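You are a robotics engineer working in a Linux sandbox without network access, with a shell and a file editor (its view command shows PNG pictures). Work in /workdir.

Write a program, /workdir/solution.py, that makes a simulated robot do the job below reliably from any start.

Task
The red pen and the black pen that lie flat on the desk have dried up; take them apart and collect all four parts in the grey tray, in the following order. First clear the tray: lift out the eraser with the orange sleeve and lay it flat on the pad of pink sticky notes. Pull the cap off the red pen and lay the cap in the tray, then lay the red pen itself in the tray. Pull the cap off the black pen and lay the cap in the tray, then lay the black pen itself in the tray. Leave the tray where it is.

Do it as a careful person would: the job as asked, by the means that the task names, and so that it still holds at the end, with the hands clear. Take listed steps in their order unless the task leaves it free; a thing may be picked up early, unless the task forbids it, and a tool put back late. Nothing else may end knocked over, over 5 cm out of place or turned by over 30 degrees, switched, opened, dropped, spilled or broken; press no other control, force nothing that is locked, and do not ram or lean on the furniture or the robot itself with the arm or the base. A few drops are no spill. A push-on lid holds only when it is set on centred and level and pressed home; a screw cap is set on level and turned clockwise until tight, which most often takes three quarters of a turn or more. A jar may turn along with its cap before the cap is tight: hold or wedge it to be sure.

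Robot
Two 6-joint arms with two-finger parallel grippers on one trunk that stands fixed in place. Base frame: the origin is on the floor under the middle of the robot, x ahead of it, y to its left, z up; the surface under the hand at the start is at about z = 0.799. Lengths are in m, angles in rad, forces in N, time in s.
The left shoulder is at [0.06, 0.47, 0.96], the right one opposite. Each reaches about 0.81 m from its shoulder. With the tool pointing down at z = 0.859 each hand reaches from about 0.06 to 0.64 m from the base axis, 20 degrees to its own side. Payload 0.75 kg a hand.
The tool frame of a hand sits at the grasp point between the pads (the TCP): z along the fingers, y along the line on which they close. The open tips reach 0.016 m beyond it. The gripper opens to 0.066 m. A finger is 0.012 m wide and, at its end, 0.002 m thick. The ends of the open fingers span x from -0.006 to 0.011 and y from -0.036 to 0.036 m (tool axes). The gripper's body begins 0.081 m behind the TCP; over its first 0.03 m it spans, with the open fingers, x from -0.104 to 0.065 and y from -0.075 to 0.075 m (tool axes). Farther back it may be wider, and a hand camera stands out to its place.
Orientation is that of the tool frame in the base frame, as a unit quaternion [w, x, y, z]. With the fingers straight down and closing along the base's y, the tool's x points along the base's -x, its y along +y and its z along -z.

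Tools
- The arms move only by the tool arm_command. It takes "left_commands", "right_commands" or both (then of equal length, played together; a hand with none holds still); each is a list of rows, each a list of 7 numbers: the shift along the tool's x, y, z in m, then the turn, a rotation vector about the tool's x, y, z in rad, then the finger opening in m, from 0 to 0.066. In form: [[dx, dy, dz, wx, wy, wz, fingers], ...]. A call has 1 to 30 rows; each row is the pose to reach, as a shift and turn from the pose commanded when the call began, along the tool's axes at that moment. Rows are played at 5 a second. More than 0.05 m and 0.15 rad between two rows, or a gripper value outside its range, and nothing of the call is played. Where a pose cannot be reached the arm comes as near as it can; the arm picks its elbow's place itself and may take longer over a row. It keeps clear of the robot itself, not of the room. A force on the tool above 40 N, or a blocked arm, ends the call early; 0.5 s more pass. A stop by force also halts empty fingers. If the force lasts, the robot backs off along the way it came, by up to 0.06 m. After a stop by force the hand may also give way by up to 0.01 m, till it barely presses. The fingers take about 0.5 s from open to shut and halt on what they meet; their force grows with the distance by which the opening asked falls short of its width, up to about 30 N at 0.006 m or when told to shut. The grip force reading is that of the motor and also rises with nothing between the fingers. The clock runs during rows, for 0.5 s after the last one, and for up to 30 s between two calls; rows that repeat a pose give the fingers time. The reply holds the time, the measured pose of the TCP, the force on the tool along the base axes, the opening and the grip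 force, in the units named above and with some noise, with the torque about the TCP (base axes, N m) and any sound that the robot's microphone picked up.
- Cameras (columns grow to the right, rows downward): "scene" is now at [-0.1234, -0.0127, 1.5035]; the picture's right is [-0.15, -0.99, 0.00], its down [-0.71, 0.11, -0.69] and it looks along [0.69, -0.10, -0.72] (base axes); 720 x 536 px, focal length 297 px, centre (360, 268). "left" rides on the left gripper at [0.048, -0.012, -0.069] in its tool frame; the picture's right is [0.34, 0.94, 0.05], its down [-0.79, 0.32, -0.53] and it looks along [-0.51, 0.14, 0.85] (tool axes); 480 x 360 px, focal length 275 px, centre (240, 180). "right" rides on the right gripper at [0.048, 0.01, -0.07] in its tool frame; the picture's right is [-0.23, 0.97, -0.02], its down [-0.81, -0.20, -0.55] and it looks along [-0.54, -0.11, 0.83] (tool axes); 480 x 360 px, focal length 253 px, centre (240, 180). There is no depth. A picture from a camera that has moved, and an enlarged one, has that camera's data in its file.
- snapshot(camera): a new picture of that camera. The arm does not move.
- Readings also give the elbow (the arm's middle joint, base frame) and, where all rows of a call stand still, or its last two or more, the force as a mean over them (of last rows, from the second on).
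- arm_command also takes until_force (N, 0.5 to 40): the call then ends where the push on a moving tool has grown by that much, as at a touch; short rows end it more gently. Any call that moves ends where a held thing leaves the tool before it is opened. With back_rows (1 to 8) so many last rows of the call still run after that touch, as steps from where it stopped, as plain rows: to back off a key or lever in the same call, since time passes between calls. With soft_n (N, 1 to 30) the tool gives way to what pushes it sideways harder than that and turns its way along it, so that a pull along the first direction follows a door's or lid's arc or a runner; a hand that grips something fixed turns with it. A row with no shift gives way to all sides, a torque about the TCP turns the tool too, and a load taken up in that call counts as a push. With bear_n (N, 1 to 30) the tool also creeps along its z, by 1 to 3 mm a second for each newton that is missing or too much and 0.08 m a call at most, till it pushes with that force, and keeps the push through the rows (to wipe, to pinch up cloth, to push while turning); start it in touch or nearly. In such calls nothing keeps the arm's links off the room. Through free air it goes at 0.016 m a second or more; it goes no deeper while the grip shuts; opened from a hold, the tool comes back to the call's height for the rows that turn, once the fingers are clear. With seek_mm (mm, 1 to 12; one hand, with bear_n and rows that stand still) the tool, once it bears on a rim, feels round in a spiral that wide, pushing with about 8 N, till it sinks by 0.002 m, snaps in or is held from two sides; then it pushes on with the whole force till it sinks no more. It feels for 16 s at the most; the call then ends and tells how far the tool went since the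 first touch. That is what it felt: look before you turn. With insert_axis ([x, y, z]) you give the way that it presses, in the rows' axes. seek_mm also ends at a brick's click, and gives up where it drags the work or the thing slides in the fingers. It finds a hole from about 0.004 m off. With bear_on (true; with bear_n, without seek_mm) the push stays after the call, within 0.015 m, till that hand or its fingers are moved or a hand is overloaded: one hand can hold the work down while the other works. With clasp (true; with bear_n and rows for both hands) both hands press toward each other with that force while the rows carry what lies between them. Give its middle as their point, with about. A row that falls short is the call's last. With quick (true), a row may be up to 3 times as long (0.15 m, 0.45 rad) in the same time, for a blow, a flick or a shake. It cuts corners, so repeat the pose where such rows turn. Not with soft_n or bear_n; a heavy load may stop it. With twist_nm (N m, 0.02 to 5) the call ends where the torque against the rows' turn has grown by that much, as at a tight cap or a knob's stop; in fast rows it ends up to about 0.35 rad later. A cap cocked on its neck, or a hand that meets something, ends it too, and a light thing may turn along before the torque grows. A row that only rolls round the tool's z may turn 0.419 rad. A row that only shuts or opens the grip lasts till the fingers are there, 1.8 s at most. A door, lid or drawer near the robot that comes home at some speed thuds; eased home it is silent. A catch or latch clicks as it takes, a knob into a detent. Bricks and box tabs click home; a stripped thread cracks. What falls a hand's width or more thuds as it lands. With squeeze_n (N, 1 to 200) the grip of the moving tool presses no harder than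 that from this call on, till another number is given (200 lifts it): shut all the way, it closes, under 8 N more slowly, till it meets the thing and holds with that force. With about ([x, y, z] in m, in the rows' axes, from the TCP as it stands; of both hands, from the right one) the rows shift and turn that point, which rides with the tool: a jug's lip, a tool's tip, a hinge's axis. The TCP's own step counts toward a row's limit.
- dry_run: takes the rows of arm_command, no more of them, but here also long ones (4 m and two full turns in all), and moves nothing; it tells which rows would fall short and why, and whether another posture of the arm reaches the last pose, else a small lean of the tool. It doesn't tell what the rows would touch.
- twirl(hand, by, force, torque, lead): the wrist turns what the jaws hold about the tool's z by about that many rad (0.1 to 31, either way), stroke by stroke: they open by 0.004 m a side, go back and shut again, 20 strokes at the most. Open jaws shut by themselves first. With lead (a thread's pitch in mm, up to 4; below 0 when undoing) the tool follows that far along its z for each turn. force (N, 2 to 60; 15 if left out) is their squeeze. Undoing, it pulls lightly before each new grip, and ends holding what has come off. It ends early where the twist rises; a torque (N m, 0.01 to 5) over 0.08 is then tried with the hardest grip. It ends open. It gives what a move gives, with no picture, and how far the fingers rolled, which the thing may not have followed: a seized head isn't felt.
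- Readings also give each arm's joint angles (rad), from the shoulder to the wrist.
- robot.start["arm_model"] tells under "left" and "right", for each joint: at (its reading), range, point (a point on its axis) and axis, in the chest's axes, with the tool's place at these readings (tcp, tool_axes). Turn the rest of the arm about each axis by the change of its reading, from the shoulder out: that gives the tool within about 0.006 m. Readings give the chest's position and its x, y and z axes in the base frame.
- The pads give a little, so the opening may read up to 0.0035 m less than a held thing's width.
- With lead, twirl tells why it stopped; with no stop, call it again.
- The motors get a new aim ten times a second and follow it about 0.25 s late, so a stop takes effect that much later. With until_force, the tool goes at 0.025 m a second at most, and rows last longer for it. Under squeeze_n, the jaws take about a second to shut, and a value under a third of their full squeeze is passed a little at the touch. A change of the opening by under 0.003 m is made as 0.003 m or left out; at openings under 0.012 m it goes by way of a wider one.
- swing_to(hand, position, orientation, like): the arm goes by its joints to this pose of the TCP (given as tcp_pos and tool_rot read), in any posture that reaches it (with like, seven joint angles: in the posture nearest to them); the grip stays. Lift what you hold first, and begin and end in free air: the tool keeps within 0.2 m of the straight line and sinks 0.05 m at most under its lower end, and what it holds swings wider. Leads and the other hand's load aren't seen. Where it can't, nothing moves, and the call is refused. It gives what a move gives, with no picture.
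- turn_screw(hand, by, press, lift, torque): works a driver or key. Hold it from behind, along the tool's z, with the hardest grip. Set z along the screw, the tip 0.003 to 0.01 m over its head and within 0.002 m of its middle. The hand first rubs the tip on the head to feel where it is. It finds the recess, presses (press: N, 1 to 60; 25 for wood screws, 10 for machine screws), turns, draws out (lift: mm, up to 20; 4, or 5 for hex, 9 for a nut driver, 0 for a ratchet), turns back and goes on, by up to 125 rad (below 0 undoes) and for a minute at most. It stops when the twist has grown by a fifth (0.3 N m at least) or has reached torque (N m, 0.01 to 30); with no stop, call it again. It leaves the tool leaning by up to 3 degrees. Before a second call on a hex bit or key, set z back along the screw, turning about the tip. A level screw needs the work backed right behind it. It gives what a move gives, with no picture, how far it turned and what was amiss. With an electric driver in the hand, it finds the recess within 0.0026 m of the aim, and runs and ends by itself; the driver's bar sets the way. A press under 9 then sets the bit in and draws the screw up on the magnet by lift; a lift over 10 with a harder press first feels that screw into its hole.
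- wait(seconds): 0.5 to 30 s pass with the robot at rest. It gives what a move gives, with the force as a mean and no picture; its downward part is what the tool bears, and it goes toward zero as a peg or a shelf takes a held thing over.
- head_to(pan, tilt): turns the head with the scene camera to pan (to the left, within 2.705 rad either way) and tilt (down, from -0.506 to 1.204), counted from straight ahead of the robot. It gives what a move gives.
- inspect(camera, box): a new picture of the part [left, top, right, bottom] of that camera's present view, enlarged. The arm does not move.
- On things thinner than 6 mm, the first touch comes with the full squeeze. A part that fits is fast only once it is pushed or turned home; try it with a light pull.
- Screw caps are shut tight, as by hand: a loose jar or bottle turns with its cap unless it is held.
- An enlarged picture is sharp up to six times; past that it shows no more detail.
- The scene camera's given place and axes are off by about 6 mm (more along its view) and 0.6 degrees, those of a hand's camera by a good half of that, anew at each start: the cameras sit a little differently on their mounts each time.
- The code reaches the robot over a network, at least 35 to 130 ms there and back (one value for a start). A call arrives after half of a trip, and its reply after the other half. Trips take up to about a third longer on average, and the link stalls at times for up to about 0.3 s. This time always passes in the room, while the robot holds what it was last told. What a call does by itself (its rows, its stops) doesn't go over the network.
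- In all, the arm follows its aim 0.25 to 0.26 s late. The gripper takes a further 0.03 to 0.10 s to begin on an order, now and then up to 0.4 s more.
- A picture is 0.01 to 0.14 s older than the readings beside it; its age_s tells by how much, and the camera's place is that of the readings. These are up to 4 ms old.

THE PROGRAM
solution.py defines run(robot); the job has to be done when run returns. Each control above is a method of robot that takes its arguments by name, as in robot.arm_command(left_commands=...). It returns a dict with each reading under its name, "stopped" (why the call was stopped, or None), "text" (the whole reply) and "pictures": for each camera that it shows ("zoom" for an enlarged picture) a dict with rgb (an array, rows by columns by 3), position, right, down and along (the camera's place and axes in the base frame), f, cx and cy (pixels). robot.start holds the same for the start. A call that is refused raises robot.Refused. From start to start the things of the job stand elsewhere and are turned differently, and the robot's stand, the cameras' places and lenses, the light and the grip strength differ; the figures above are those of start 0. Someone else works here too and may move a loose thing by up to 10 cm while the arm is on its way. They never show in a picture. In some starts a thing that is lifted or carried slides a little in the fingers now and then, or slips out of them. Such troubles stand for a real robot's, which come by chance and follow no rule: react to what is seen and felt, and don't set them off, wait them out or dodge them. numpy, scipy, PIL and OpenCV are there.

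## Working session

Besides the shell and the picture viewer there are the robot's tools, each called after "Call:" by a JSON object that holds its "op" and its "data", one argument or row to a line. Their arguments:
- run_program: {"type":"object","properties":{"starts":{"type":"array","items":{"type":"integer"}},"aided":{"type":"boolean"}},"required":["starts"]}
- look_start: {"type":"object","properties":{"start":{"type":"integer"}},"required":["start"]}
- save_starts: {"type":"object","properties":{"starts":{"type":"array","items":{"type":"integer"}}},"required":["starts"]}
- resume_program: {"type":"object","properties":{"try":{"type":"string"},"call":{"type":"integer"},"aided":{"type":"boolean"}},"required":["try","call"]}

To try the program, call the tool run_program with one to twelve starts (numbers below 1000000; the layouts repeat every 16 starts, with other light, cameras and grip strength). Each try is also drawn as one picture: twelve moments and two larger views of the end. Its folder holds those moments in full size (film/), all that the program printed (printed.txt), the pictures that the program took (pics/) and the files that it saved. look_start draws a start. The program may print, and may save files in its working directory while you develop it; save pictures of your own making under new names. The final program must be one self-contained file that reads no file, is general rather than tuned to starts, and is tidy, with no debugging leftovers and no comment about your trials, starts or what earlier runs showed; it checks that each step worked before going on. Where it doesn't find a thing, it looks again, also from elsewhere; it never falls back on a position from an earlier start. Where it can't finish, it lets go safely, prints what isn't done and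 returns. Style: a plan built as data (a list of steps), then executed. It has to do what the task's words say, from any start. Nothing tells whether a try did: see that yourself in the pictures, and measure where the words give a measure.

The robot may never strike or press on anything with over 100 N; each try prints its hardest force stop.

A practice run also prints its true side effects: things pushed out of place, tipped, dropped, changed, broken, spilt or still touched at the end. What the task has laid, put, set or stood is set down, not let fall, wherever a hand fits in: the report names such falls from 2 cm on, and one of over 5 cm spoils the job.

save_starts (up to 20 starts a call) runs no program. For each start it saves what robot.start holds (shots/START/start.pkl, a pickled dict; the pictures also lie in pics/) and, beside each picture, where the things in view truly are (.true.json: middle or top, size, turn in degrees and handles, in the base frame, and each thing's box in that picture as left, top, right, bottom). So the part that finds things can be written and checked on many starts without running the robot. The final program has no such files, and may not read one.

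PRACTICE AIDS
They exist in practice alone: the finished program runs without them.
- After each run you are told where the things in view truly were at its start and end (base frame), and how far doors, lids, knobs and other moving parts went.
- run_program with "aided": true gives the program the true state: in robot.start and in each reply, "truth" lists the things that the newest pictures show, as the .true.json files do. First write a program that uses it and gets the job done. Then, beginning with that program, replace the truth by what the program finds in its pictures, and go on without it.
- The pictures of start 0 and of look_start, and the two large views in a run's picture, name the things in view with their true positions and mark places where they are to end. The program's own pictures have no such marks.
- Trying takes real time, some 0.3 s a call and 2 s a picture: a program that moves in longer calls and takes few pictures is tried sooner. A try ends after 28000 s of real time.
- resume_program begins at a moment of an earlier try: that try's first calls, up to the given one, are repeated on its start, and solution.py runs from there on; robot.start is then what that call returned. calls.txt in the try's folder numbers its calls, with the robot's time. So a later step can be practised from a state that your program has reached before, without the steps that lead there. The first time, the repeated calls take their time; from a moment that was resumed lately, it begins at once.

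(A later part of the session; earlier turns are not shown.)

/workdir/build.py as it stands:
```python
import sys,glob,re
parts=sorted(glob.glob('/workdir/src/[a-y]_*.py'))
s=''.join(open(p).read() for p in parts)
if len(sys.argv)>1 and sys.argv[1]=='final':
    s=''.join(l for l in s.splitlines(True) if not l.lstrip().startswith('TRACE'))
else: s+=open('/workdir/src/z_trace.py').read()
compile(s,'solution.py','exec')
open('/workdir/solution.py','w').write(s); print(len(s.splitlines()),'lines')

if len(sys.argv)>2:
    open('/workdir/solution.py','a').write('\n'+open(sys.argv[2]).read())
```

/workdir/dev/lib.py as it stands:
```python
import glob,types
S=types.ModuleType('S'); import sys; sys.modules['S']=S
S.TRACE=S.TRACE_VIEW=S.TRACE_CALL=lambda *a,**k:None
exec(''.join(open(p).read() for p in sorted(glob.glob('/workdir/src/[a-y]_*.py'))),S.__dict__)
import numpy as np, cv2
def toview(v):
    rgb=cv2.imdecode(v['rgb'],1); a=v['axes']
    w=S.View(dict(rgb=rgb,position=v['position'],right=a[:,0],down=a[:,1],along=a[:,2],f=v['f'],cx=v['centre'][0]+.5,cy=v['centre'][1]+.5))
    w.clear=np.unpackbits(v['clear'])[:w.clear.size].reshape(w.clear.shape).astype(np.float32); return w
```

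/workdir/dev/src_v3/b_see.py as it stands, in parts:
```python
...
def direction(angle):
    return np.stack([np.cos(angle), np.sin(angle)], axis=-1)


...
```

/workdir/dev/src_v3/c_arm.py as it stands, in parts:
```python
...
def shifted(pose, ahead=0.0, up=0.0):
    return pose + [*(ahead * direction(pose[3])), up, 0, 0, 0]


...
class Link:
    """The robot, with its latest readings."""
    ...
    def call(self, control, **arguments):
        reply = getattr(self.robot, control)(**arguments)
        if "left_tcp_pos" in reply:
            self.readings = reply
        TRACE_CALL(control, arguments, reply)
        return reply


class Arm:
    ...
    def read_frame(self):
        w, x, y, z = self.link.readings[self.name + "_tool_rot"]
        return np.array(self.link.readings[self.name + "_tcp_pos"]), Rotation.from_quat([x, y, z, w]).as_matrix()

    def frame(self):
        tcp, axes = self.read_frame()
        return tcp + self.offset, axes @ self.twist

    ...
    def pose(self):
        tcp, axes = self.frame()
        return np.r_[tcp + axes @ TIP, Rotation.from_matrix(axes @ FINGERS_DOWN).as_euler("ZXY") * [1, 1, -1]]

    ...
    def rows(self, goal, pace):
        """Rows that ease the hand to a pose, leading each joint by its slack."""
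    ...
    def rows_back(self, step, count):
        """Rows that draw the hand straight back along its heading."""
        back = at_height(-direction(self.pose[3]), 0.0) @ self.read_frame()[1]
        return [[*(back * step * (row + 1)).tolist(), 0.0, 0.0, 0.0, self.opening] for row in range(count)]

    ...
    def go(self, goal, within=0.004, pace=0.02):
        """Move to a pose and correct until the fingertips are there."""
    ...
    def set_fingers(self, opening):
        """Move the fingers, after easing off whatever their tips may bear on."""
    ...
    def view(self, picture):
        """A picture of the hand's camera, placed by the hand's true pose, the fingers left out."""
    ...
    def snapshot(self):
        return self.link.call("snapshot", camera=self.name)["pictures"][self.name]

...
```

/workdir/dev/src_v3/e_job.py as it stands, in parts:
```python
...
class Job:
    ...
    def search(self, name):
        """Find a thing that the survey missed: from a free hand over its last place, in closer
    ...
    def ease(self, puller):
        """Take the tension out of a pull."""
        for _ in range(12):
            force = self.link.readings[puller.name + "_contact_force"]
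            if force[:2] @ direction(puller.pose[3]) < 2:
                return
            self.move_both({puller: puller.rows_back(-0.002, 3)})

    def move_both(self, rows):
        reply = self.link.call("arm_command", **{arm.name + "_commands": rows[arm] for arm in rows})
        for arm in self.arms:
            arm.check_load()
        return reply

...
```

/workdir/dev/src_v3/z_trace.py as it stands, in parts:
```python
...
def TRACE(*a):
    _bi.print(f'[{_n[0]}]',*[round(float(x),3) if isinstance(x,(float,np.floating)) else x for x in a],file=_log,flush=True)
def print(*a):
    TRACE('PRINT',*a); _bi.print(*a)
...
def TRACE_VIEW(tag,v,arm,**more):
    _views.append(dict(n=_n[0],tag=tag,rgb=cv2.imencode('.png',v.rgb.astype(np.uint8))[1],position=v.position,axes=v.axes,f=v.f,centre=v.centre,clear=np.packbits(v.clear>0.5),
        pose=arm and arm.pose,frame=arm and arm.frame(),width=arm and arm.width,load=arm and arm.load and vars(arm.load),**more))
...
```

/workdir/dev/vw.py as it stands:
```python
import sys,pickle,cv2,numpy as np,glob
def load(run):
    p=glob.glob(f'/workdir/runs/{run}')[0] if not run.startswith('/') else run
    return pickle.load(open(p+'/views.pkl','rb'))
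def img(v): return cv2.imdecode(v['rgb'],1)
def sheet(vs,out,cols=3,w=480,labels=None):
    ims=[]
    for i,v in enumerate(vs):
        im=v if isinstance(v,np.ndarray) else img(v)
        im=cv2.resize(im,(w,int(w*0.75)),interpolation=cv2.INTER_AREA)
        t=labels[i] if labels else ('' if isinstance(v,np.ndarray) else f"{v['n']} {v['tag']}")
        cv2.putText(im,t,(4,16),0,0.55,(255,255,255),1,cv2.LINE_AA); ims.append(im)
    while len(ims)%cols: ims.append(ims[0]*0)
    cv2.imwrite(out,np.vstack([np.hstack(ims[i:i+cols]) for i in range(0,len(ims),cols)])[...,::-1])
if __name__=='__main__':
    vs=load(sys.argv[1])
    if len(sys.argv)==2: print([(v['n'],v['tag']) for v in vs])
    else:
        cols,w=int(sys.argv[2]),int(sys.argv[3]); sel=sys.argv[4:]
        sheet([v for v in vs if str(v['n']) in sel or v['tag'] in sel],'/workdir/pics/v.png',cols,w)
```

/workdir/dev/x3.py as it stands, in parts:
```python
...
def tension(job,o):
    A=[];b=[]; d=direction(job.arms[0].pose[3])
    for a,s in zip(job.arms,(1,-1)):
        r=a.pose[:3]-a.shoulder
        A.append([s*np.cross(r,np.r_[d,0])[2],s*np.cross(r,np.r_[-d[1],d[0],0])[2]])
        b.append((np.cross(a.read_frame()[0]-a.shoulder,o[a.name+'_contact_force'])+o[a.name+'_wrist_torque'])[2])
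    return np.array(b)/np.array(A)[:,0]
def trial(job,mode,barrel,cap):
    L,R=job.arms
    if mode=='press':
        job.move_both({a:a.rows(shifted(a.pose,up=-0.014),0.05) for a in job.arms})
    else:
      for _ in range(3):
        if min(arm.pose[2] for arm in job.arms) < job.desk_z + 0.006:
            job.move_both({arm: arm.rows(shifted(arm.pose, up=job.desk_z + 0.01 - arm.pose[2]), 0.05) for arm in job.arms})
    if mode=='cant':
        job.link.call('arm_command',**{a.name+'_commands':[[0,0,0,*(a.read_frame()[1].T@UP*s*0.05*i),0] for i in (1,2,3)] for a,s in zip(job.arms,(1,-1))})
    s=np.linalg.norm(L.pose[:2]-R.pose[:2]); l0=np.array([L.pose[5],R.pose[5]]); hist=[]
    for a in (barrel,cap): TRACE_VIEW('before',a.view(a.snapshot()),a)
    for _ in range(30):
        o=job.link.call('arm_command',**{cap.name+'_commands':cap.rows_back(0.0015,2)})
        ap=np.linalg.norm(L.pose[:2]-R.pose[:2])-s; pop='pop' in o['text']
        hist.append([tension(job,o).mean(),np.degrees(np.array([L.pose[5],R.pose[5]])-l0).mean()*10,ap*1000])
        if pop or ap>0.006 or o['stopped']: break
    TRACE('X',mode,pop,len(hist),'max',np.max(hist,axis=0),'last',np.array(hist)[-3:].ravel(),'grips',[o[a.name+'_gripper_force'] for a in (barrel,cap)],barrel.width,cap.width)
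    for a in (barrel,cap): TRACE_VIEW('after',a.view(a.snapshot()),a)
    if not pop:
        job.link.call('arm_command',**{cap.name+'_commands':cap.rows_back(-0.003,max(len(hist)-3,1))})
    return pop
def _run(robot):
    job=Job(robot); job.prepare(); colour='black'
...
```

View /workdir/pics/v.png

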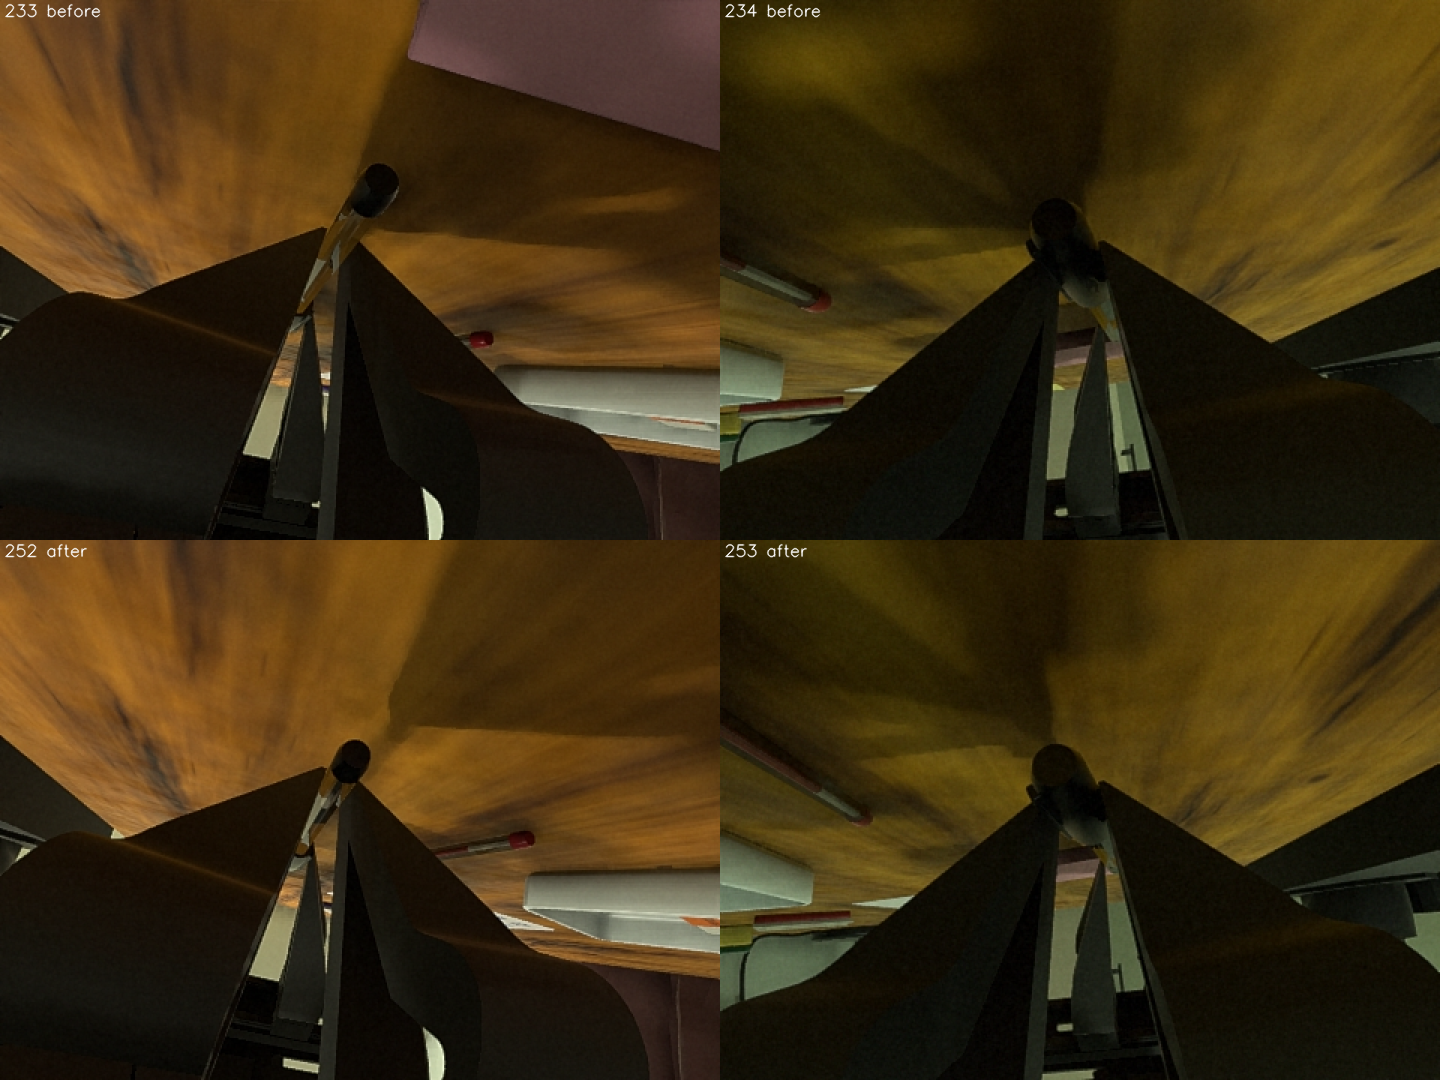

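```bash
cd /workdir && python3 - <<'E'
import sys; sys.path.insert(0,'dev')
from vw import *
vs=[v for v in load('024*') if v['tag'] in('before','after')]
ims=[np.clip((img(v)[70:250,120:360]/255.)**0.55*255,0,255).astype(np.uint8) for v in vs]
order=[4*k+j for k in range(6) for j in (0,2,1,3)]
sheet([ims[i] for i in order],'pics/v.png',4,380,[f"{vs[i]['n']} {vs[i]['tag']}" for i in order])
E
```

```text
(no output)
```

View /workdir/pics/v.png

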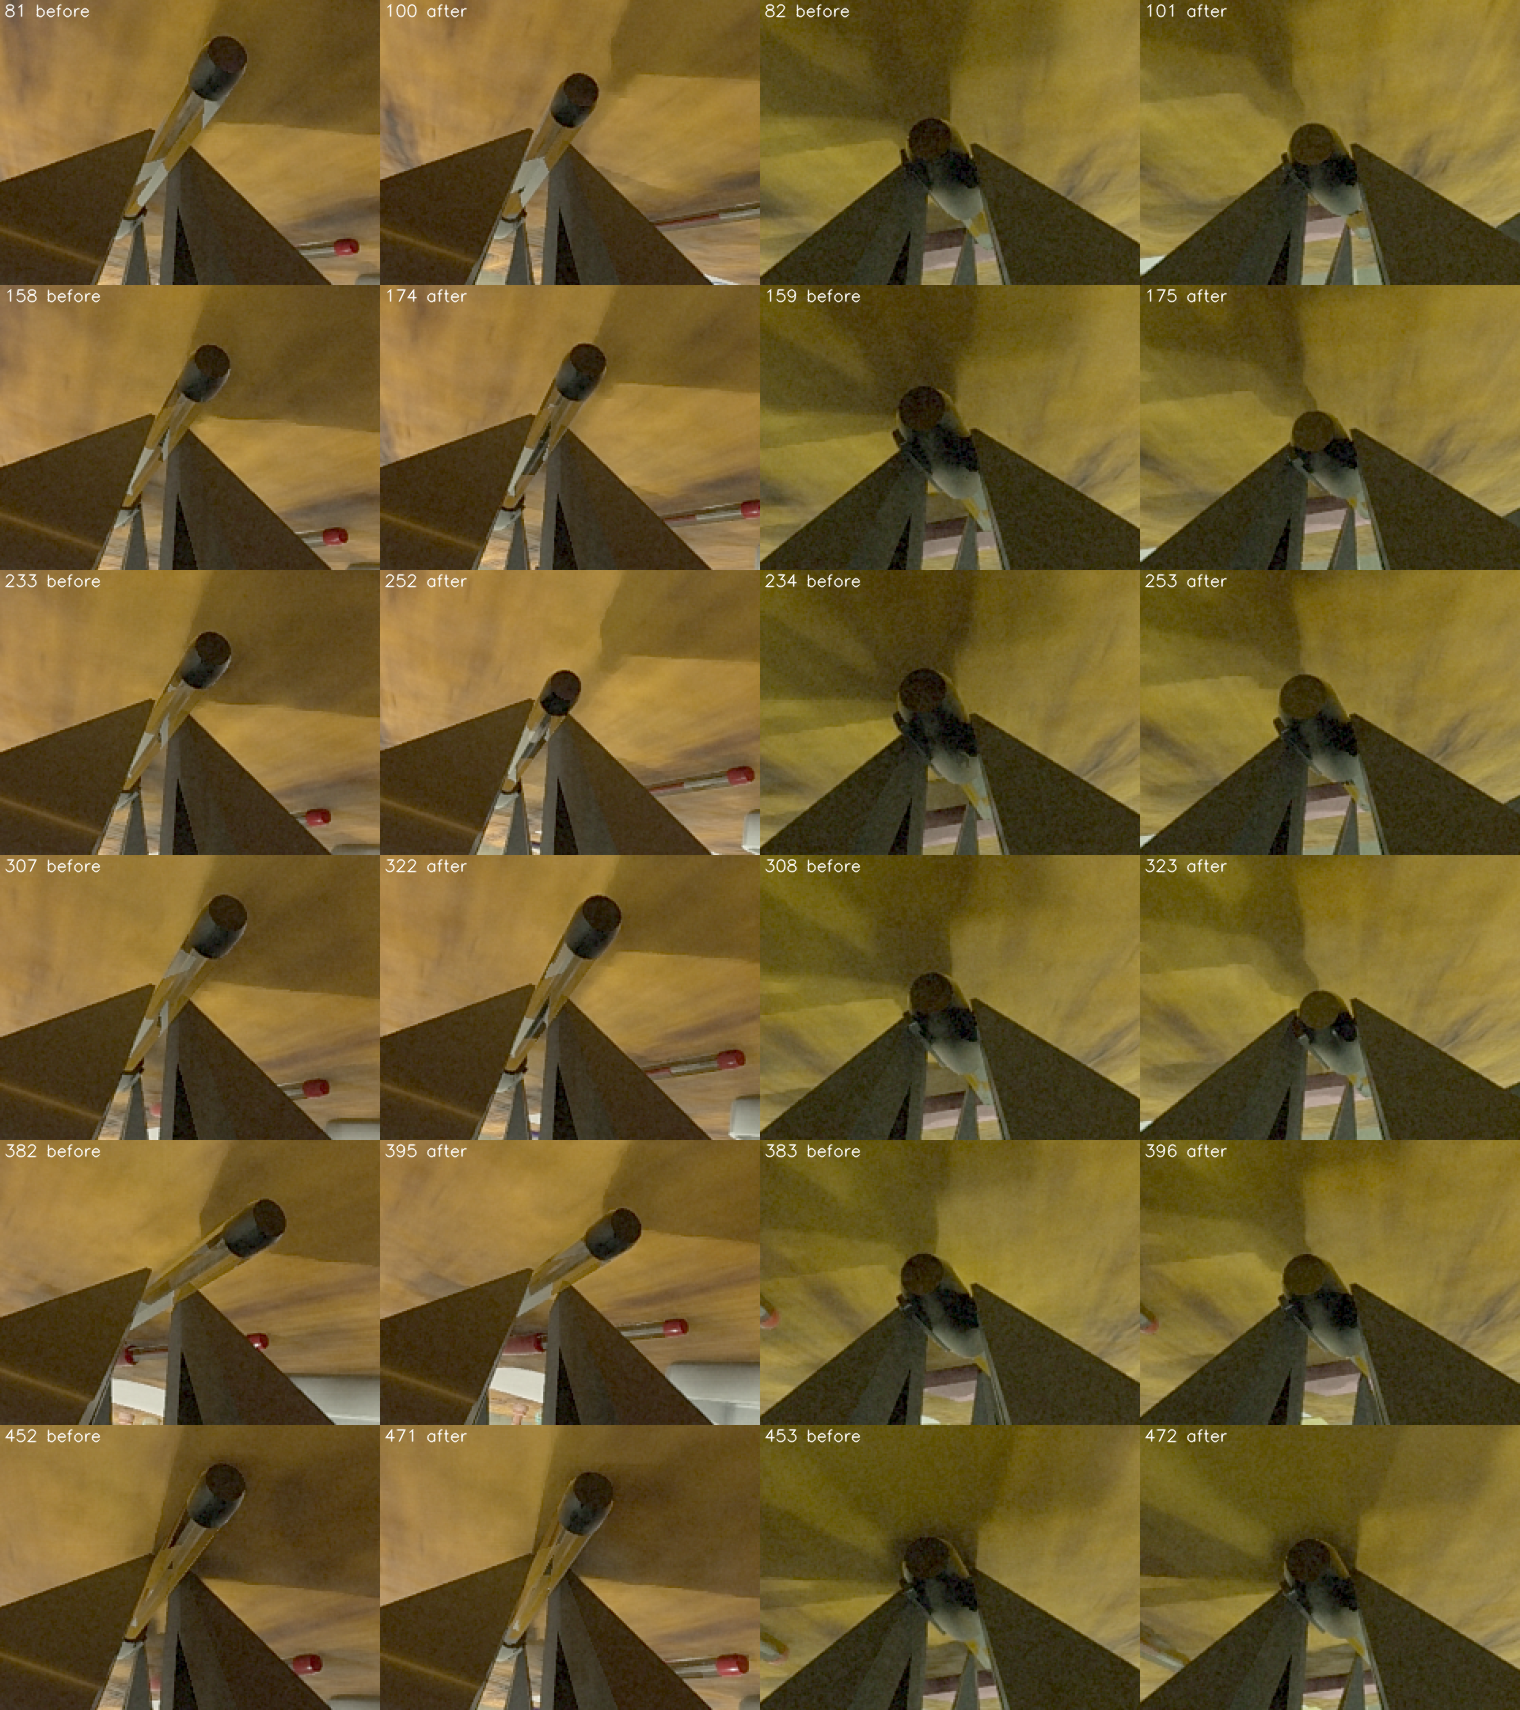

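```bash
cd /workdir && python3 - <<'E'
import pickle,numpy as np
L=pickle.load(open('runs/024_start18/log.pkl','rb'))
for a,b in ((79,100),(157,174),(232,252),(306,322),(379,395),(451,471)):
    print([ (round(o['left_gripper_force']),round(o['left_width']*1000,1),round(o['right_gripper_force'])) for c,k,o in L[a:b] if 'left_width' in o and c=='arm_command'])
E
```

```text
[(20, 6.7, 24), (20, 6.7, 24), (20, 6.7, 24), (20, 6.7, 24), (20, 6.7, 24), (20, 6.7, 24), (20, 6.7, 24), (20, 6.7, 24), (20, 6.7, 24), (20, 6.7, 24), (20, 6.7, 24), (20, 6.7, 24), (19, 6.7, 24), (20, 6.7, 24), (19, 6.7, 24), (20, 6.7, 24), (20, 6.7, 24), (20, 6.7, 24), (21, 7.5, 24)]
[(24, 6.7, 13), (24, 6.7, 13), (24, 6.7, 13), (24, 6.7, 13), (24, 6.7, 13), (24, 6.7, 13), (24, 6.7, 13), (24, 6.7, 13), (24, 6.7, 14), (24, 6.7, 13), (24, 6.7, 13), (24, 6.7, 14), (24, 6.7, 14), (24, 6.7, 14), (24, 6.7, 13)]
[(21, 6.7, 24), (21, 6.7, 24), (21, 6.7, 23), (21, 6.7, 24), (21, 6.7, 24), (21, 6.7, 24), (21, 6.7, 24), (21, 6.7, 24), (21, 6.7, 24), (20, 6.7, 24), (21, 6.7, 24), (21, 6.7, 24), (21, 6.7, 24), (21, 6.7, 24), (21, 6.7, 24), (21, 6.7, 24), (22, 6.7, 24), (13, 7.0, 24)]
[(24, 6.7, 13), (24, 6.7, 12), (24, 6.7, 12), (23, 6.7, 12), (24, 6.7, 12), (24, 6.7, 13), (25, 6.7, 12), (24, 6.7, 12), (24, 6.7, 13), (24, 6.7, 12), (24, 6.7, 12), (24, 6.7, 13), (24, 6.7, 13), (24, 6.7, 13)]
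[(18, 6.7, 23), (18, 6.7, 25), (15, 8.7, 24), (15, 8.7, 24), (15, 8.7, 24), (15, 8.7, 24), (15, 8.7, 24), (15, 8.7, 24), (15, 8.4, 24), (14, 8.4, 24), (14, 8.4, 24), (14, 8.4, 23), (13, 8.1, 24), (12, 7.8, 24)]
[(21, 6.7, 24), (21, 6.7, 24), (20, 6.7, 24), (20, 6.7, 24), (21, 6.7, 24), (21, 6.7, 25), (20, 6.7, 24), (20, 6.7, 24), (21, 6.7, 24), (21, 6.7, 24), (20, 6.7, 23), (20, 6.7, 24), (21, 6.7, 24), (20, 6.7, 24), (20, 6.7, 24), (20, 6.7, 24), (20, 6.7, 24), (21, 7.0, 24)]
```

```bash
cd /workdir && cat dev/pull2.py; python3 dev/pull2.py 016 017 018 019 020 021 022 023 2>&1 | cut -c1-200 | head -120
```

```text
import sys,glob,pickle,types,re; sys.path[:0]=['/workdir/dev']
from lib import *
np.set_printoptions(precision=1,suppress=True,linewidth=200)
for r in sorted(sum([glob.glob('/workdir/runs/'+a+'*') for a in sys.argv[1:]],[])):
    log=pickle.load(open(r+'/log.pkl','rb')); st=log[0][2]
    link=S.Link(types.SimpleNamespace(start=st)); arms={h:S.Arm(link,h,{}) for h in('left','right')}
    ns=[int(l[1:].split(']')[0]) for l in open(r+'/trace.txt') if re.search(r'\] pull -?\d',l)]
    groups=np.split(ns,np.nonzero(np.diff(ns)>1)[0]+1) if ns else []
    for g in groups:
        p=list(log[g[0]][1])[0].split('_')[0]; k='left' if p=='right' else 'right'; out=[]
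        for h in (p,k):
            link.readings=log[g[0]-1][2]; p0=arms[h].pose
            link.readings=o=log[g[-1]-1][2]; a=arms[h]; tcp,ax=a.read_frame()
            d=S.direction(p0[3]); F=np.array(o[h+'_contact_force']); M=np.array(o[h+'_wrist_torque'])
            w=a.joints(tcp,ax)[0][0]; rad=S.spin(F[:2],-w); dd=S.spin(d,-w)
            lever=np.cross(tcp-a.shoulder,np.r_[d,0])[2]; tw=(np.cross(tcp-a.shoulder,F)+M)[2]
            wr=a.hand*ax[:,2]; side=np.r_[S.direction(p0[3]+np.pi/2),0]; tp=(np.cross(wr,F)+M)@side/(np.cross(wr+0.01*ax[:,2],np.r_[d,0])@side)
            out.append(f"{h[0]} |F|{np.linalg.norm(F):3.0f} rad{dd[0]:5.2f} Twaist{tw/lever:4.0f} Twrist{tp:3.0f} dang{np.degrees(S.wrap(a.pose[3:]-p0[3:]))}")
        print(r[-2:],'pop' if 'pop' in log[g[-1]][2]['text'] else 'NO ',len(g),'grip %.0f'%o[p+'_gripper_force'],' | '.join(out))
Traceback (most recent call last):
  File "/workdir/dev/pull2.py", line 5, in <module>
    log=pickle.load(open(r+'/log.pkl','rb')); st=log[0][2]
                    ~~~~^^^^^^^^^^^^^^^^^^^
FileNotFoundError: [Errno 2] No such file or directory: '/workdir/runs/016_start10/log.pkl'
```

```bash
cd /workdir && python3 build.py && ls -d runs/*/log.pkl | cut -d/ -f2 | tr '\n' ' '; python3 dev/pull2.py 018 019 020 021 022 023 2>&1 | sed 's/dang\[[^]]*\]//g' | cut -c1-200 | head -120
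```

```text
1433 lines
002_start0 003_start3 004_start1 004_start15 004_start2 004_start4 004_start6 004_start8 018_start13 019_start17 019_start26 019_start28 019_start30 019_start31 019_start33 020_start32 020_start36 020_start38 020_start41 020_start46 020_start50 020_start55 020_start56 023_start18 023_start38 023_start55 023_start57 023_start96 024_start18 17 pop 6 grip 33 r |F| 28 rad 0.55 Twaist   8 Twrist 12  | l |F| 12 rad 0.61 Twaist   8 Twrist  5 
17 pop 7 grip 34 r |F| 29 rad 0.27 Twaist  13 Twrist 16  | l |F| 18 rad 0.93 Twaist   8 Twrist 10 
26 pop 7 grip 34 r |F| 26 rad 0.43 Twaist  14 Twrist 16  | l |F| 16 rad 0.74 Twaist  10 Twrist  9 
26 pop 5 grip 33 r |F| 25 rad 0.31 Twaist  12 Twrist 13  | l |F| 16 rad 0.91 Twaist   7 Twrist  8 
28 pop 11 grip 33 l |F| 39 rad 0.60 Twaist  13 Twrist 27  | r |F| 18 rad 0.56 Twaist  15 Twrist 13 
28 pop 6 grip 33 l |F| 31 rad 0.73 Twaist   7 Twrist 20  | r |F| 11 rad 0.50 Twaist   9 Twrist  4 
30 pop 9 grip 26 l |F| 31 rad 0.46 Twaist  12 Twrist 17  | r |F| 13 rad 0.57 Twaist  13 Twrist  4 
30 pop 7 grip 26 l |F| 28 rad 0.44 Twaist   9 Twrist 16  | r |F| 13 rad 0.70 Twaist  11 Twrist  5 
31 pop 6 grip 30 r |F| 27 rad 0.79 Twaist  14 Twrist 18  | l |F| 15 rad 0.48 Twaist   9 Twrist  8 
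31 pop 9 grip 30 r |F| 35 rad 0.80 Twaist  19 Twrist 26  | l |F| 20 rad 0.48 Twaist  15 Twrist 13 
33 pop 7 grip 28 r |F| 30 rad 0.55 Twaist  13 Twrist 16  | l |F| 31 rad 0.61 Twaist   4 Twrist 16 
33 pop 7 grip 28 r |F| 30 rad 0.27 Twaist  14 Twrist 16  | l |F| 19 rad 0.93 Twaist  14 Twrist 11 
32 pop 7 grip 27 l |F| 32 rad 0.63 Twaist  18 Twrist 22  | r |F| 17 rad 0.69 Twaist   9 Twrist  9 
32 pop 7 grip 27 r |F| 29 rad 0.48 Twaist  15 Twrist 15  | l |F| 14 rad 0.69 Twaist  12 Twrist  6 
36 pop 7 grip 33 r |F| 32 rad 0.62 Twaist  14 Twrist 20  | l |F| 15 rad 0.73 Twaist  15 Twrist  8 
36 pop 5 grip 33 l |F| 29 rad 0.70 Twaist   7 Twrist 15  | r |F| 12 rad 0.64 Twaist  10 Twrist  5 
41 pop 8 grip 33 l |F| 32 rad 0.57 Twaist  17 Twrist 23  | r |F| 17 rad 0.68 Twaist  13 Twrist 10 
41 NO  12 grip 32 r |F| 37 rad-0.13 Twaist  35 Twrist 33  | l |F| 16 rad 0.98 Twaist  11 Twrist  9 
41 NO  11 grip 33 r |F| 39 rad-0.21 Twaist  34 Twrist 32  | l |F| 14 rad 0.99 Twaist   8 Twrist  9 
41 pop 8 grip 33 l |F| 34 rad 0.60 Twaist  16 Twrist 25  | r |F| 17 rad 0.67 Twaist  16 Twrist 10 
46 pop 11 grip 30 l |F| 34 rad 0.41 Twaist  17 Twrist 21  | r |F| 17 rad 0.62 Twaist  15 Twrist  9 
46 pop 6 grip 30 l |F| 28 rad 0.45 Twaist   7 Twrist 13  | r |F| 11 rad 0.71 Twaist  11 Twrist  3 
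50 pop 7 grip 33 r |F| 34 rad 0.71 Twaist  19 Twrist 24  | l |F| 18 rad 0.74 Twaist  16 Twrist 12 
50 pop 8 grip 33 r |F| 29 rad 0.60 Twaist  18 Twrist 21  | l |F| 28 rad 0.66 Twaist   8 Twrist 19 
56 pop 8 grip 26 l |F| 33 rad 0.68 Twaist   9 Twrist 21  | r |F| 13 rad 0.58 Twaist  14 Twrist  6 
56 pop 5 grip 26 r |F| 30 rad 0.88 Twaist   1 Twrist 19  | l |F| 12 rad 0.44 Twaist  11 Twrist  3 
18 pop 9 grip 24 r |F| 33 rad 0.50 Twaist  14 Twrist 22  | l |F| 17 rad 0.67 Twaist  16 Twrist  9 
18 NO  8 grip 24 r |F| 29 rad 0.60 Twaist  18 Twrist 22  | l |F| 16 rad 0.65 Twaist  12 Twrist  9 
18 NO  10 grip 24 r |F| 35 rad 0.77 Twaist  19 Twrist 27  | l |F| 18 rad 0.46 Twaist  17 Twrist 12 
18 pop 9 grip 24 r |F| 35 rad 0.55 Twaist  20 Twrist 26  | l |F| 20 rad 0.78 Twaist  18 Twrist 15 
38 pop 5 grip 21 l |F| 23 rad 0.19 Twaist  11 Twrist 12  | r |F| 15 rad 0.96 Twaist   3 Twrist  3 
38 pop 5 grip 21 r |F| 26 rad 0.54 Twaist  12 Twrist 15  | l |F| 12 rad 0.82 Twaist   8 Twrist  4 
55 pop 5 grip 33 r |F| 24 rad 0.37 Twaist   7 Twrist 10  | l |F| 11 rad 0.83 Twaist   8 Twrist  5 
55 pop 6 grip 33 r |F| 26 rad 0.37 Twaist  14 Twrist 16  | l |F| 17 rad 0.92 Twaist  15 Twrist  9 
57 pop 6 grip 33 l |F| 30 rad 0.58 Twaist   9 Twrist 18  | r |F| 13 rad 0.68 Twaist  12 Twrist  5 
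57 pop 5 grip 33 r |F| 16 rad-0.10 Twaist  14 Twrist  6  | l |F| 18 rad 0.97 Twaist   7 Twrist  7 
96 pop 7 grip 28 l |F| 34 rad 0.72 Twaist  16 Twrist 23  | r |F| 18 rad 0.67 Twaist  14 Twrist 11 
96 pop 5 grip 28 r |F| 25 rad 0.53 Twaist  12 Twrist 13  | l |F| 30 rad 0.66 Twaist   3 Twrist 14 
```

```bash
cd /workdir && python3 - <<'E'
import sys,glob,pickle,types,re; sys.path[:0]=['/workdir/dev']
from lib import *
np.set_printoptions(precision=1,suppress=True,linewidth=220)
def show(r,groups=None):
    log=pickle.load(open(r+'/log.pkl','rb')); st=log[0][2]
    link=S.Link(types.SimpleNamespace(start=st)); arms=[S.Arm(link,h,{}) for h in('left','right')]
    if groups is None:
        ns=[int(l[1:].split(']')[0]) for l in open(r+'/trace.txt') if re.search(r'\] pull -?\d',l)]
        groups=np.split(ns,np.nonzero(np.diff(ns)>1)[0]+1)
    for g in groups:
        s=None
        for n in [g[0]-1,*g]:
            link.readings=o=log[n][2]
            if 'left_tcp_pos' not in o: continue
            L,R=arms; v=R.pose[:3]-L.pose[:3]; ap=np.linalg.norm(v); s=s or ap
            d=S.direction(L.pose[3]); T=[]
            for a,sg in zip(arms,(1,-1)):
                rr=a.pose[:3]-a.shoulder
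                T.append((np.cross(a.read_frame()[0]-a.shoulder,o[a.name+'_contact_force'])+o[a.name+'_wrist_torque'])[2]/(sg*np.cross(rr,np.r_[d,0])[2]))
            if n>=g[-1]-4 or n==g[0]-1: print(n,'ap %.1f'%((ap-s)*1e3),'T',np.array(T),'w',np.array([L.width,R.width])*1e3,'L',L.pose[:3]*1e3,np.degrees(L.pose[3:]),'R',R.pose[:3]*1e3,np.degrees(R.pose[3:]),'pop' in o['text'])
        print()
show('runs/023_start18')
show('runs/024_start18',[list(range(236,252)),list(range(455,471))])
E
```

```text
119 ap 0.0 T [-1.8 -3.2] w [ 6.4 12.2] L [475.    9.1 822.3] [-88.5  -1.9  39. ] R [469.7 -66.8 814.9] [93.3 -1.5 34.8] False
124 ap 0.0 T [7.1 7.4] w [ 6.7 12.2] L [466.   -3.3 830.4] [-89.   -1.9  40.2] R [461.2 -79.2 823. ] [94.1 -1.8 36.1] False
125 ap -0.0 T [11.1 10.4] w [ 6.7 12.2] L [464.8  -5.3 832.2] [-89.1  -1.9  40.4] R [460.1 -81.2 824.5] [94.3 -1.9 36.5] False
126 ap -0.4 T [14.8 12.9] w [ 6.7 12.2] L [462.6  -8.2 833.6] [-89.2  -2.   40.6] R [458.  -83.7 826.1] [94.6 -1.8 36.6] False
127 ap -0.2 T [15.4 14.9] w [ 6.7 12.2] L [461.3 -10.3 834.6] [-89.3  -2.   40.9] R [456.8 -86.  827.3] [94.8 -1.9 36.8] False
128 ap 48.0 T [-1.6 -2.5] w [ 6.7 12.2] L [477.8   6.2 832.5] [-87.9  -1.1  39.8] R [ 472.2 -117.4  819.8] [93.4 -2.1 35.4] True

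229 ap 0.0 T [-1.3 -1.3] w [ 6.7 12.2] L [422.1 -67.3 825.2] [-97.7  -1.3  38.6] R [ 404.7 -141.2  817.9] [84.  -1.4 34.3] False
233 ap -0.1 T [6.  9.7] w [ 6.7 12.2] L [414.4 -76.4 832.7] [-98.1  -1.5  39.6] R [ 398.9 -150.7  825.6] [84.9 -1.9 35.5] False
234 ap -0.2 T [ 9.  12.8] w [ 6.7 12.2] L [411.9 -79.4 834.7] [-98.2  -1.5  39.9] R [ 396.6 -153.6  827.7] [85.1 -1.8 35.9] False
235 ap -0.1 T [10.1 18. ] w [ 6.7 12.2] L [409.4 -82.4 836.7] [-98.4  -1.3  40.3] R [ 394.9 -156.9  829.3] [85.5 -2.  36.1] False
236 ap 2.4 T [12.3 19.3] w [ 7.  12.2] L [407.7 -84.1 837.9] [-98.4  -1.3  40.5] R [ 393.3 -161.1  830. ] [85.7 -2.  36.2] False
237 ap 8.5 T [12.5 18.6] w [ 7.  12.2] L [407.8 -84.2 838. ] [-98.4  -1.3  40.5] R [ 392.6 -167.2  830.2] [85.5 -2.  36.3] False

330 ap 0.0 T [ 0.6 -0.4] w [ 6.7 11.9] L [461.6   5.5 826.2] [-103.1   -1.7   39. ] R [438.4 -64.8 818.8] [77.8 -1.7 34.8] False
336 ap -0.0 T [11.3 13.2] w [ 6.7 11.9] L [448.  -11.7 836.8] [-104.2   -1.6   40.3] R [424.6 -82.  830.1] [78.7 -1.8 36.5] False
337 ap 0.2 T [14.2 15.2] w [ 6.7 11.9] L [445.3 -15.1 838.6] [-104.3   -1.6   40.7] R [421.9 -85.6 831.6] [78.9 -1.8 36.6] False
338 ap -0.1 T [15.  18.6] w [ 6.7 11.9] L [442.6 -18.3 839.9] [-104.6   -1.7   40.9] R [419.3 -88.6 833.4] [79.1 -1.9 36.9] False
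339 ap -0.1 T [16.9 20.9] w [ 6.7 11.9] L [439.9 -21.2 841.6] [-104.7   -1.7   41.2] R [417.  -91.6 835. ] [79.3 -1.9 37.1] False
340 ap 8.4 T [15.2 21.7] w [ 6.7 11.9] L [440.9 -20.9 841.7] [-104.7   -1.6   41.1] R [416.9 -99.8 834.9] [79.5 -2.2 37. ] False

432 ap 0.0 T [ 1.1 -0.8] w [ 6.7 11.9] L [397.9  -8.5 822.8] [-87.1  -1.6  38. ] R [392.1 -83.5 817. ] [93.  -1.5 35.2] False
437 ap -0.3 T [10.8 10.6] w [ 6.7 11.9] L [391.3 -19.7 833.6] [-87.7  -1.6  39.4] R [386.2 -94.5 828.8] [93.8 -2.  37. ] False
438 ap 0.0 T [13.8 14.7] w [ 6.7 11.9] L [389.3 -22.3 835. ] [-87.9  -1.6  39.7] R [384.6 -97.6 830.4] [94.  -2.  37.2] False
439 ap -0.0 T [14.1 18.1] w [ 6.7 11.9] L [388.3 -24.8 837.4] [-88.   -1.5  40.1] R [383.2 -99.9 832.3] [94.2 -2.1 37.6] False
440 ap 1.4 T [17.4 20.6] w [ 6.7 11.9] L [386.3 -27.2 839.5] [-88.1  -1.5  40.3] R [ 381.7 -103.8  833.9] [94.4 -2.1 37.8] False
441 ap 42.0 T [-1.8 -3.1] w [ 6.7 11.9] L [402.1 -14.3 837.4] [-87.2  -0.7  39.4] R [ 396.3 -131.1  826.8] [92.7 -2.3 36.3] True

235 ap 0.0 T [ 3.  -0.3] w [ 6.7 11.9] L [414.7  14.6 823.3] [-85.9  -2.2  37.8] R [411.1 -62.9 817.1] [94.4 -1.4 34.7] False
247 ap -0.2 T [16.8 14.8] w [ 6.7 11.9] L [405.   -0.4 834.4] [-86.4  -2.   39.5] R [402.  -77.8 828.8] [95.5 -1.7 36.5] False
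248 ap -0.0 T [16.1 18.6] w [ 6.7 11.9] L [404.7  -1.5 835.4] [-86.3  -2.   39.7] R [402.2 -79.1 829.7] [95.7 -1.9 36.7] False
249 ap 0.5 T [17.2 17.6] w [ 6.7 11.9] L [404.2  -2.8 836.7] [-86.3  -2.   39.8] R [401.5 -80.9 830.8] [95.7 -1.8 36.8] False
250 ap 2.1 T [21.  17.8] w [ 6.7 11.9] L [404.   -3.  836.8] [-86.3  -2.   39.8] R [401.3 -82.7 830.9] [95.9 -1.9 36.8] False
251 ap 13.7 T [13.4 11.8] w [ 7.  11.9] L [407.6  -0.5 837. ] [-86.3  -1.7  40. ] R [405.9 -91.8 830.1] [95.5 -1.9 36.6] False

454 ap 0.0 T [-5.  -3.3] w [ 6.7 11.9] L [435.7  -8.4 814.8] [-86.6  -1.9  39.1] R [431.9 -82.7 808.3] [93.8 -1.7 36.2] False
466 ap 0.6 T [12.4 15. ] w [ 6.7 11.9] L [429.1 -19.6 815.1] [-86.8  -1.4  40.1] R [424.3 -94.4 808.4] [94.5 -2.1 37.6] False
467 ap 0.7 T [12.4 16.9] w [ 6.7 11.9] L [427.9 -20.7 815.2] [-86.8  -1.5  40.2] R [423.5 -95.7 808.7] [94.7 -2.  37.6] False
468 ap 0.8 T [16.8 18.2] w [ 6.7 11.9] L [427.  -21.9 815.3] [-86.9  -1.7  40.3] R [422.4 -97.  808.6] [94.9 -2.  37.6] False
469 ap 1.2 T [17.  20.2] w [ 6.7 11.9] L [425.8 -22.8 815.3] [-87.   -1.7  40.4] R [421.5 -98.2 808.7] [95.1 -1.9 37.7] False
470 ap 17.2 T [12.6 11.5] w [ 7.  11.9] L [426.6 -21.7 815. ] [-86.5  -2.1  40.2] R [ 425.7 -113.3  808.3] [94.6 -1.7 37.1] True
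```

```bash
cd /workdir && ls dev; for f in dev/x1.py dev/x2.py; do echo "== $f"; cut -c1-220 $f | head -50; done; grep -h "\] X " runs/02[12]*/trace.txt runs/01[5678]*/trace.txt | cut -c1-200 | head -40
```

```text
al.py
base0.py
chk.py
cm.py
col.py
cond.py
ed.py
eff.py
ends.py
feat.py
fric.py
fric2.py
fric3.py
fric4.py
gaps.py
gone.py
hues.py
ink.py
intray.py
layout.py
lib.py
margins.py
mont.py
multi.py
plan.py
pull2.py
pulls.py
raw.py
redfp.py
refit.py
reg.py
rep.py
side.py
src_v1
src_v2
src_v3
t.sh
tip.py
tsee.py
tv.py
vw.py
x1.py
x2.py
x3.py
== dev/x1.py
def _run(robot):
    job=Job(robot); job.prepare()
    L,R=job.arms
    for colour,mode in (('black','roll'),('red','yaw')):
        job.survey(); pen=job.things[colour+' pen']
        rest=rest_of(pen); lean=39
        job.doubted=pen
        hl=Hold('black barrel',-0.038,0,np.radians(lean),0.008)
        hr=Hold('black cap',0.04,np.pi,np.radians(lean),0.012)
        try:
            job.grasp(L,hl,hl.poses(rest)[0],pen); job.grasp(R,hr,hr.poses(rest)[0],pen)
            for _ in range(2):
                job.link.call("arm_command", **{a.name + "_commands": a.rows(np.r_[a.pose[:2],job.desk_z+0.012,a.pose[3:]], 0.004)[-1:] for a in job.arms})
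            s=np.linalg.norm(L.pose[:2]-R.pose[:2]); line=R.pose
            def rep(tag,o):
                ap=np.linalg.norm(L.pose[:2]-R.pose[:2])-s
                TRACE('X',tag,round(ap*1000,1),L.pose[:3]*1000,R.pose[:3]*1000,np.degrees(R.pose[3:]),o['left_contact_force'],o['right_contact_force'],L.width,R.width)
                return abs(ap)>0.006
            for k in range(10):
                d=R.frame()[1].T@np.r_[-direction(line[3]),0]
                if rep('pull',job.link.call('arm_command',right_commands=[[*(d*0.0015*i),0,0,0,0] for i in (1,2,3,3,3)])): break
                if k<2: continue
                ax=d if mode=='roll' else R.frame()[1].T@UP
                amp=0.1 if mode=='roll' else 0.04
                if rep(mode,job.link.call('arm_command',about=[0.003,0,0.012],right_commands=[[0,0,0,*(ax*amp*i),0] for i in (1,2,3,3,2,1,0,-1,-2,-3,-3,-2,-1,0,0)])): break
            R.go(shifted(R.pose,-0.03))
        except Setback as e: TRACE('X',e)
        job.capped[colour]=None
        job.let_go()
== dev/x2.py
MODES={'black':'quick'}
def trial(job,mode):
    L,R=job.arms
    for _ in range(3):
        if min(arm.pose[2] for arm in job.arms) < job.desk_z + 0.006:
            job.move_both({arm: arm.rows(shifted(arm.pose, up=job.desk_z + 0.01 - arm.pose[2]), 0.05) for arm in job.arms})
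    puller, keeper = sorted(job.arms, key=lambda arm: -arm.joints(*arm.read_frame())[1])
    s=np.linalg.norm(L.pose[:2]-R.pose[:2])
    def do(rows,**k):
        o=job.link.call("arm_command", **{arm.name + "_commands": rows[arm] for arm in rows},**k)
        ap=np.linalg.norm(L.pose[:2]-R.pose[:2])-s
        TRACE('X',mode,round(ap*1000,1),'pop' in o['text'],(o['stopped'] or '')[:60],L.pose[:3]*1000,R.pose[:3]*1000,o['left_contact_force'],o['right_contact_force'],o['left_gripper_force'],o['right_gripper_force'])
        return 'pop' in o['text'], ap
    pop=False
    if mode=='slow':
        for _ in range(20):
            pop,ap=do({puller:puller.rows_back(0.002,3)})
            if pop or ap>0.006: break
    if mode=='one':
        pop,ap=do({puller:puller.rows_back(0.048,1)})
    if mode=='both':
        pop,ap=do({a:a.rows_back(0.028,1) for a in job.arms})
    if mode=='quick':
        pop,ap=do({puller:puller.rows_back(0.075,1)},quick=True)
    for a in job.arms: TRACE_VIEW('after',a.view(a.snapshot()),a)
    if not pop:
        try: job.ease(puller,keeper)
        except Setback as e: TRACE('X',e)
    return pop
def _run(robot):
    job=Job(robot); job.prepare()
    for colour,mode in MODES.items():
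      for sq in (12,14,16,18,20):
        job.survey(); pen=job.things.get(colour+' pen')
        if not pen: break
        (cost,),(roles,)=best_pull(job.arms,colour,rest_of(pen),job.others(pen.name),job.desk_z)
        job.doubted=pen; ok=False
        try:
            for arm,hold in roles:
                job.grasp(arm,hold,hold.poses(rest_of(pen))[0],pen)
                job.link.call('arm_command',squeeze_n=sq,**{arm.name+'_commands':[[0]*7]*4})
            ok=trial(job,mode)
        except Setback as e: TRACE('X',e)
        TRACE('X RESULT',colour,mode,sq,ok)
        job.capped[colour]=not ok
        job.let_go()
        if ok: break
[51] X one 21.7 False  [388.5 -72.6 812.5] [ 369.2 -174.7  812.8] [7.6, -21.5, -5.4] [11.7, 17.2, -9.7] 10.3 12.3
[55] X RESULT black one 12 False
[110] X one 20.9 False  [ 378.9 -100.2  812.6] [ 362.  -205.1  813.4] [6.6, -16.4, -6.5] [9.0, 17.3, -8.2] 18.7 14.7
[113] X the black cap slipped out of the right hand
[113] X RESULT black one 14 False
[160] X one 23.4 False  [ 374.8 -104.2  811.4] [ 362.5 -209.9  813.6] [3.5, -13.7, -7.0] [10.8, 17.4, -9.3] 13.4 12.2
[164] X RESULT black one 16 False
[218] X one 16.1 False  [ 366.6 -120.4  816.7] [ 362.4 -218.   814. ] [2.9, -15.2, -5.1] [8.2, 21.3, -8.8] 19.9 22.2
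[223] X RESULT black one 18 False
[278] X one 22.4 False  [ 361.  -145.8  815.2] [ 361.7 -250.6  814.9] [1.5, -11.1, -5.8] [9.2, 21.1, -9.3] 20.0 21.6
[283] X RESULT black one 20 False
[336] X one 38.9 True  [ 364.7 -156.8  811.9] [ 369.2 -279.2  811.1] [6.6, -11.1, -5.2] [12.9, 2.5, -10.2] 22.2 21.8
[338] X RESULT black one 200 True
[369] X the left hand did not get where it was sent
[369] X RESULT red slow 12 False
[382] X the left hand did not get where it was sent
[382] X RESULT red slow 14 False
[396] X the left hand did not get where it was sent
[396] X RESULT red slow 16 False
[411] X the left hand did not get where it was sent
[411] X RESULT red slow 18 False
[425] X the left hand did not get where it was sent
[425] X RESULT red slow 20 False
[444] X the left hand did not get where it was sent
[444] X RESULT red slow 200 False
[50] X quick 68.0 False stopped in row 1 (right hand): the held thing left the tool; [397.9 -62.2 810.4] [ 364.  -211.1  810.7] [5.6, -6.1, 1.1] [-3.8, -0.9, -0.2] 10.5 17.3
[52] X RESULT black quick 12 False
[100] X quick 65.8 False stopped in row 1 (right hand): the held thing left the tool; [394.  -94.  809.2] [ 364.8 -238.2  811.4] [4.8, -6.0, -0.1] [1.4, -0.5, 0.6] 17.5 17.2
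[102] X RESULT black quick 14 False
[148] X quick 68.4 False stopped in row 1 (right hand): the held thing left the tool; [ 390.1 -104.6  808.4] [ 365.2 -253.2  809.8] [3.6, -4.5, 0.5] [-3.8, 0.3, 0.8] 12.9 1.9
[150] X RESULT black quick 16 False
[195] X quick 43.4 False  [ 374.6 -133.5  810.9] [ 362.2 -255.8  812.3] [-1.9, -10.4, -6.3] [10.7, 18.4, -10.6] 19.0 21.8
[198] X the black barrel slipped out of the left hand
[198] X RESULT black quick 18 False
[219] X the left hand did not get where it was sent
[219] X RESULT black quick 20 Falsegrep: runs/02[12]*/trace.txt: No such file or directory
```

```bash
cd /workdir && python3 - <<'E'
s=open('dev/x3.py').read()
s=s.replace(s.splitlines()[0],"TRIALS=[('plain',9,200),('deep',9,200),('deeper',9,200),('high',9,200),('deep',9,200),('plain',9,200),('steep',9,200)]")
a=s.index("def trial"); b=s.index("def _run")
s=s[:a]+'''def trial(job,mode,barrel,cap):
    L,R=job.arms
    h={'deep':0.022,'deeper':0.034}.get(mode,0.01)
    for _ in range(3):
        if min(arm.pose[2] for arm in job.arms) < job.desk_z + h-0.004:
            job.move_both({arm: arm.rows(shifted(arm.pose, up=job.desk_z + h - arm.pose[2]), 0.05) for arm in job.arms})
    if mode.startswith('deep'):
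        load=barrel.load; barrel.load=None; p=barrel.pose
        barrel.set_fingers(0.022)
        p[:3]+=barrel.frame()[1][:,2]*(h-0.01)-np.r_[direction(p[3]),0]*(h-0.01)*0.5
        barrel.go(p,0.002,0.005); barrel.set_fingers(0); barrel.load=load
    s=np.linalg.norm(L.pose[:2]-R.pose[:2]); hist=[]
    for a in (barrel,cap): TRACE_VIEW('before',a.view(a.snapshot()),a)
    for _ in range(30):
        o=job.link.call('arm_command',**{cap.name+'_commands':cap.rows_back(0.0015,2)})
        ap=np.linalg.norm(L.pose[:2]-R.pose[:2])-s; pop='pop' in o['text']
        hist.append((round(tension(job,o).mean()),round(o[barrel.name+'_gripper_force']),round(barrel.width*1000,1),round(ap*1000)))
        if pop or ap>(0.008 if mode=='high' else 0.014) or o['stopped']: break
    TRACE('X',mode,pop,hist[4:])
    for a in (barrel,cap): TRACE_VIEW('after',a.view(a.snapshot()),a)
    if not pop: job.ease(cap)
    return pop
'''+s[b:]
open('dev/x4.py','w').write(s)
E
python3 build.py exp dev/x4.py
```

```text
1433 lines
```

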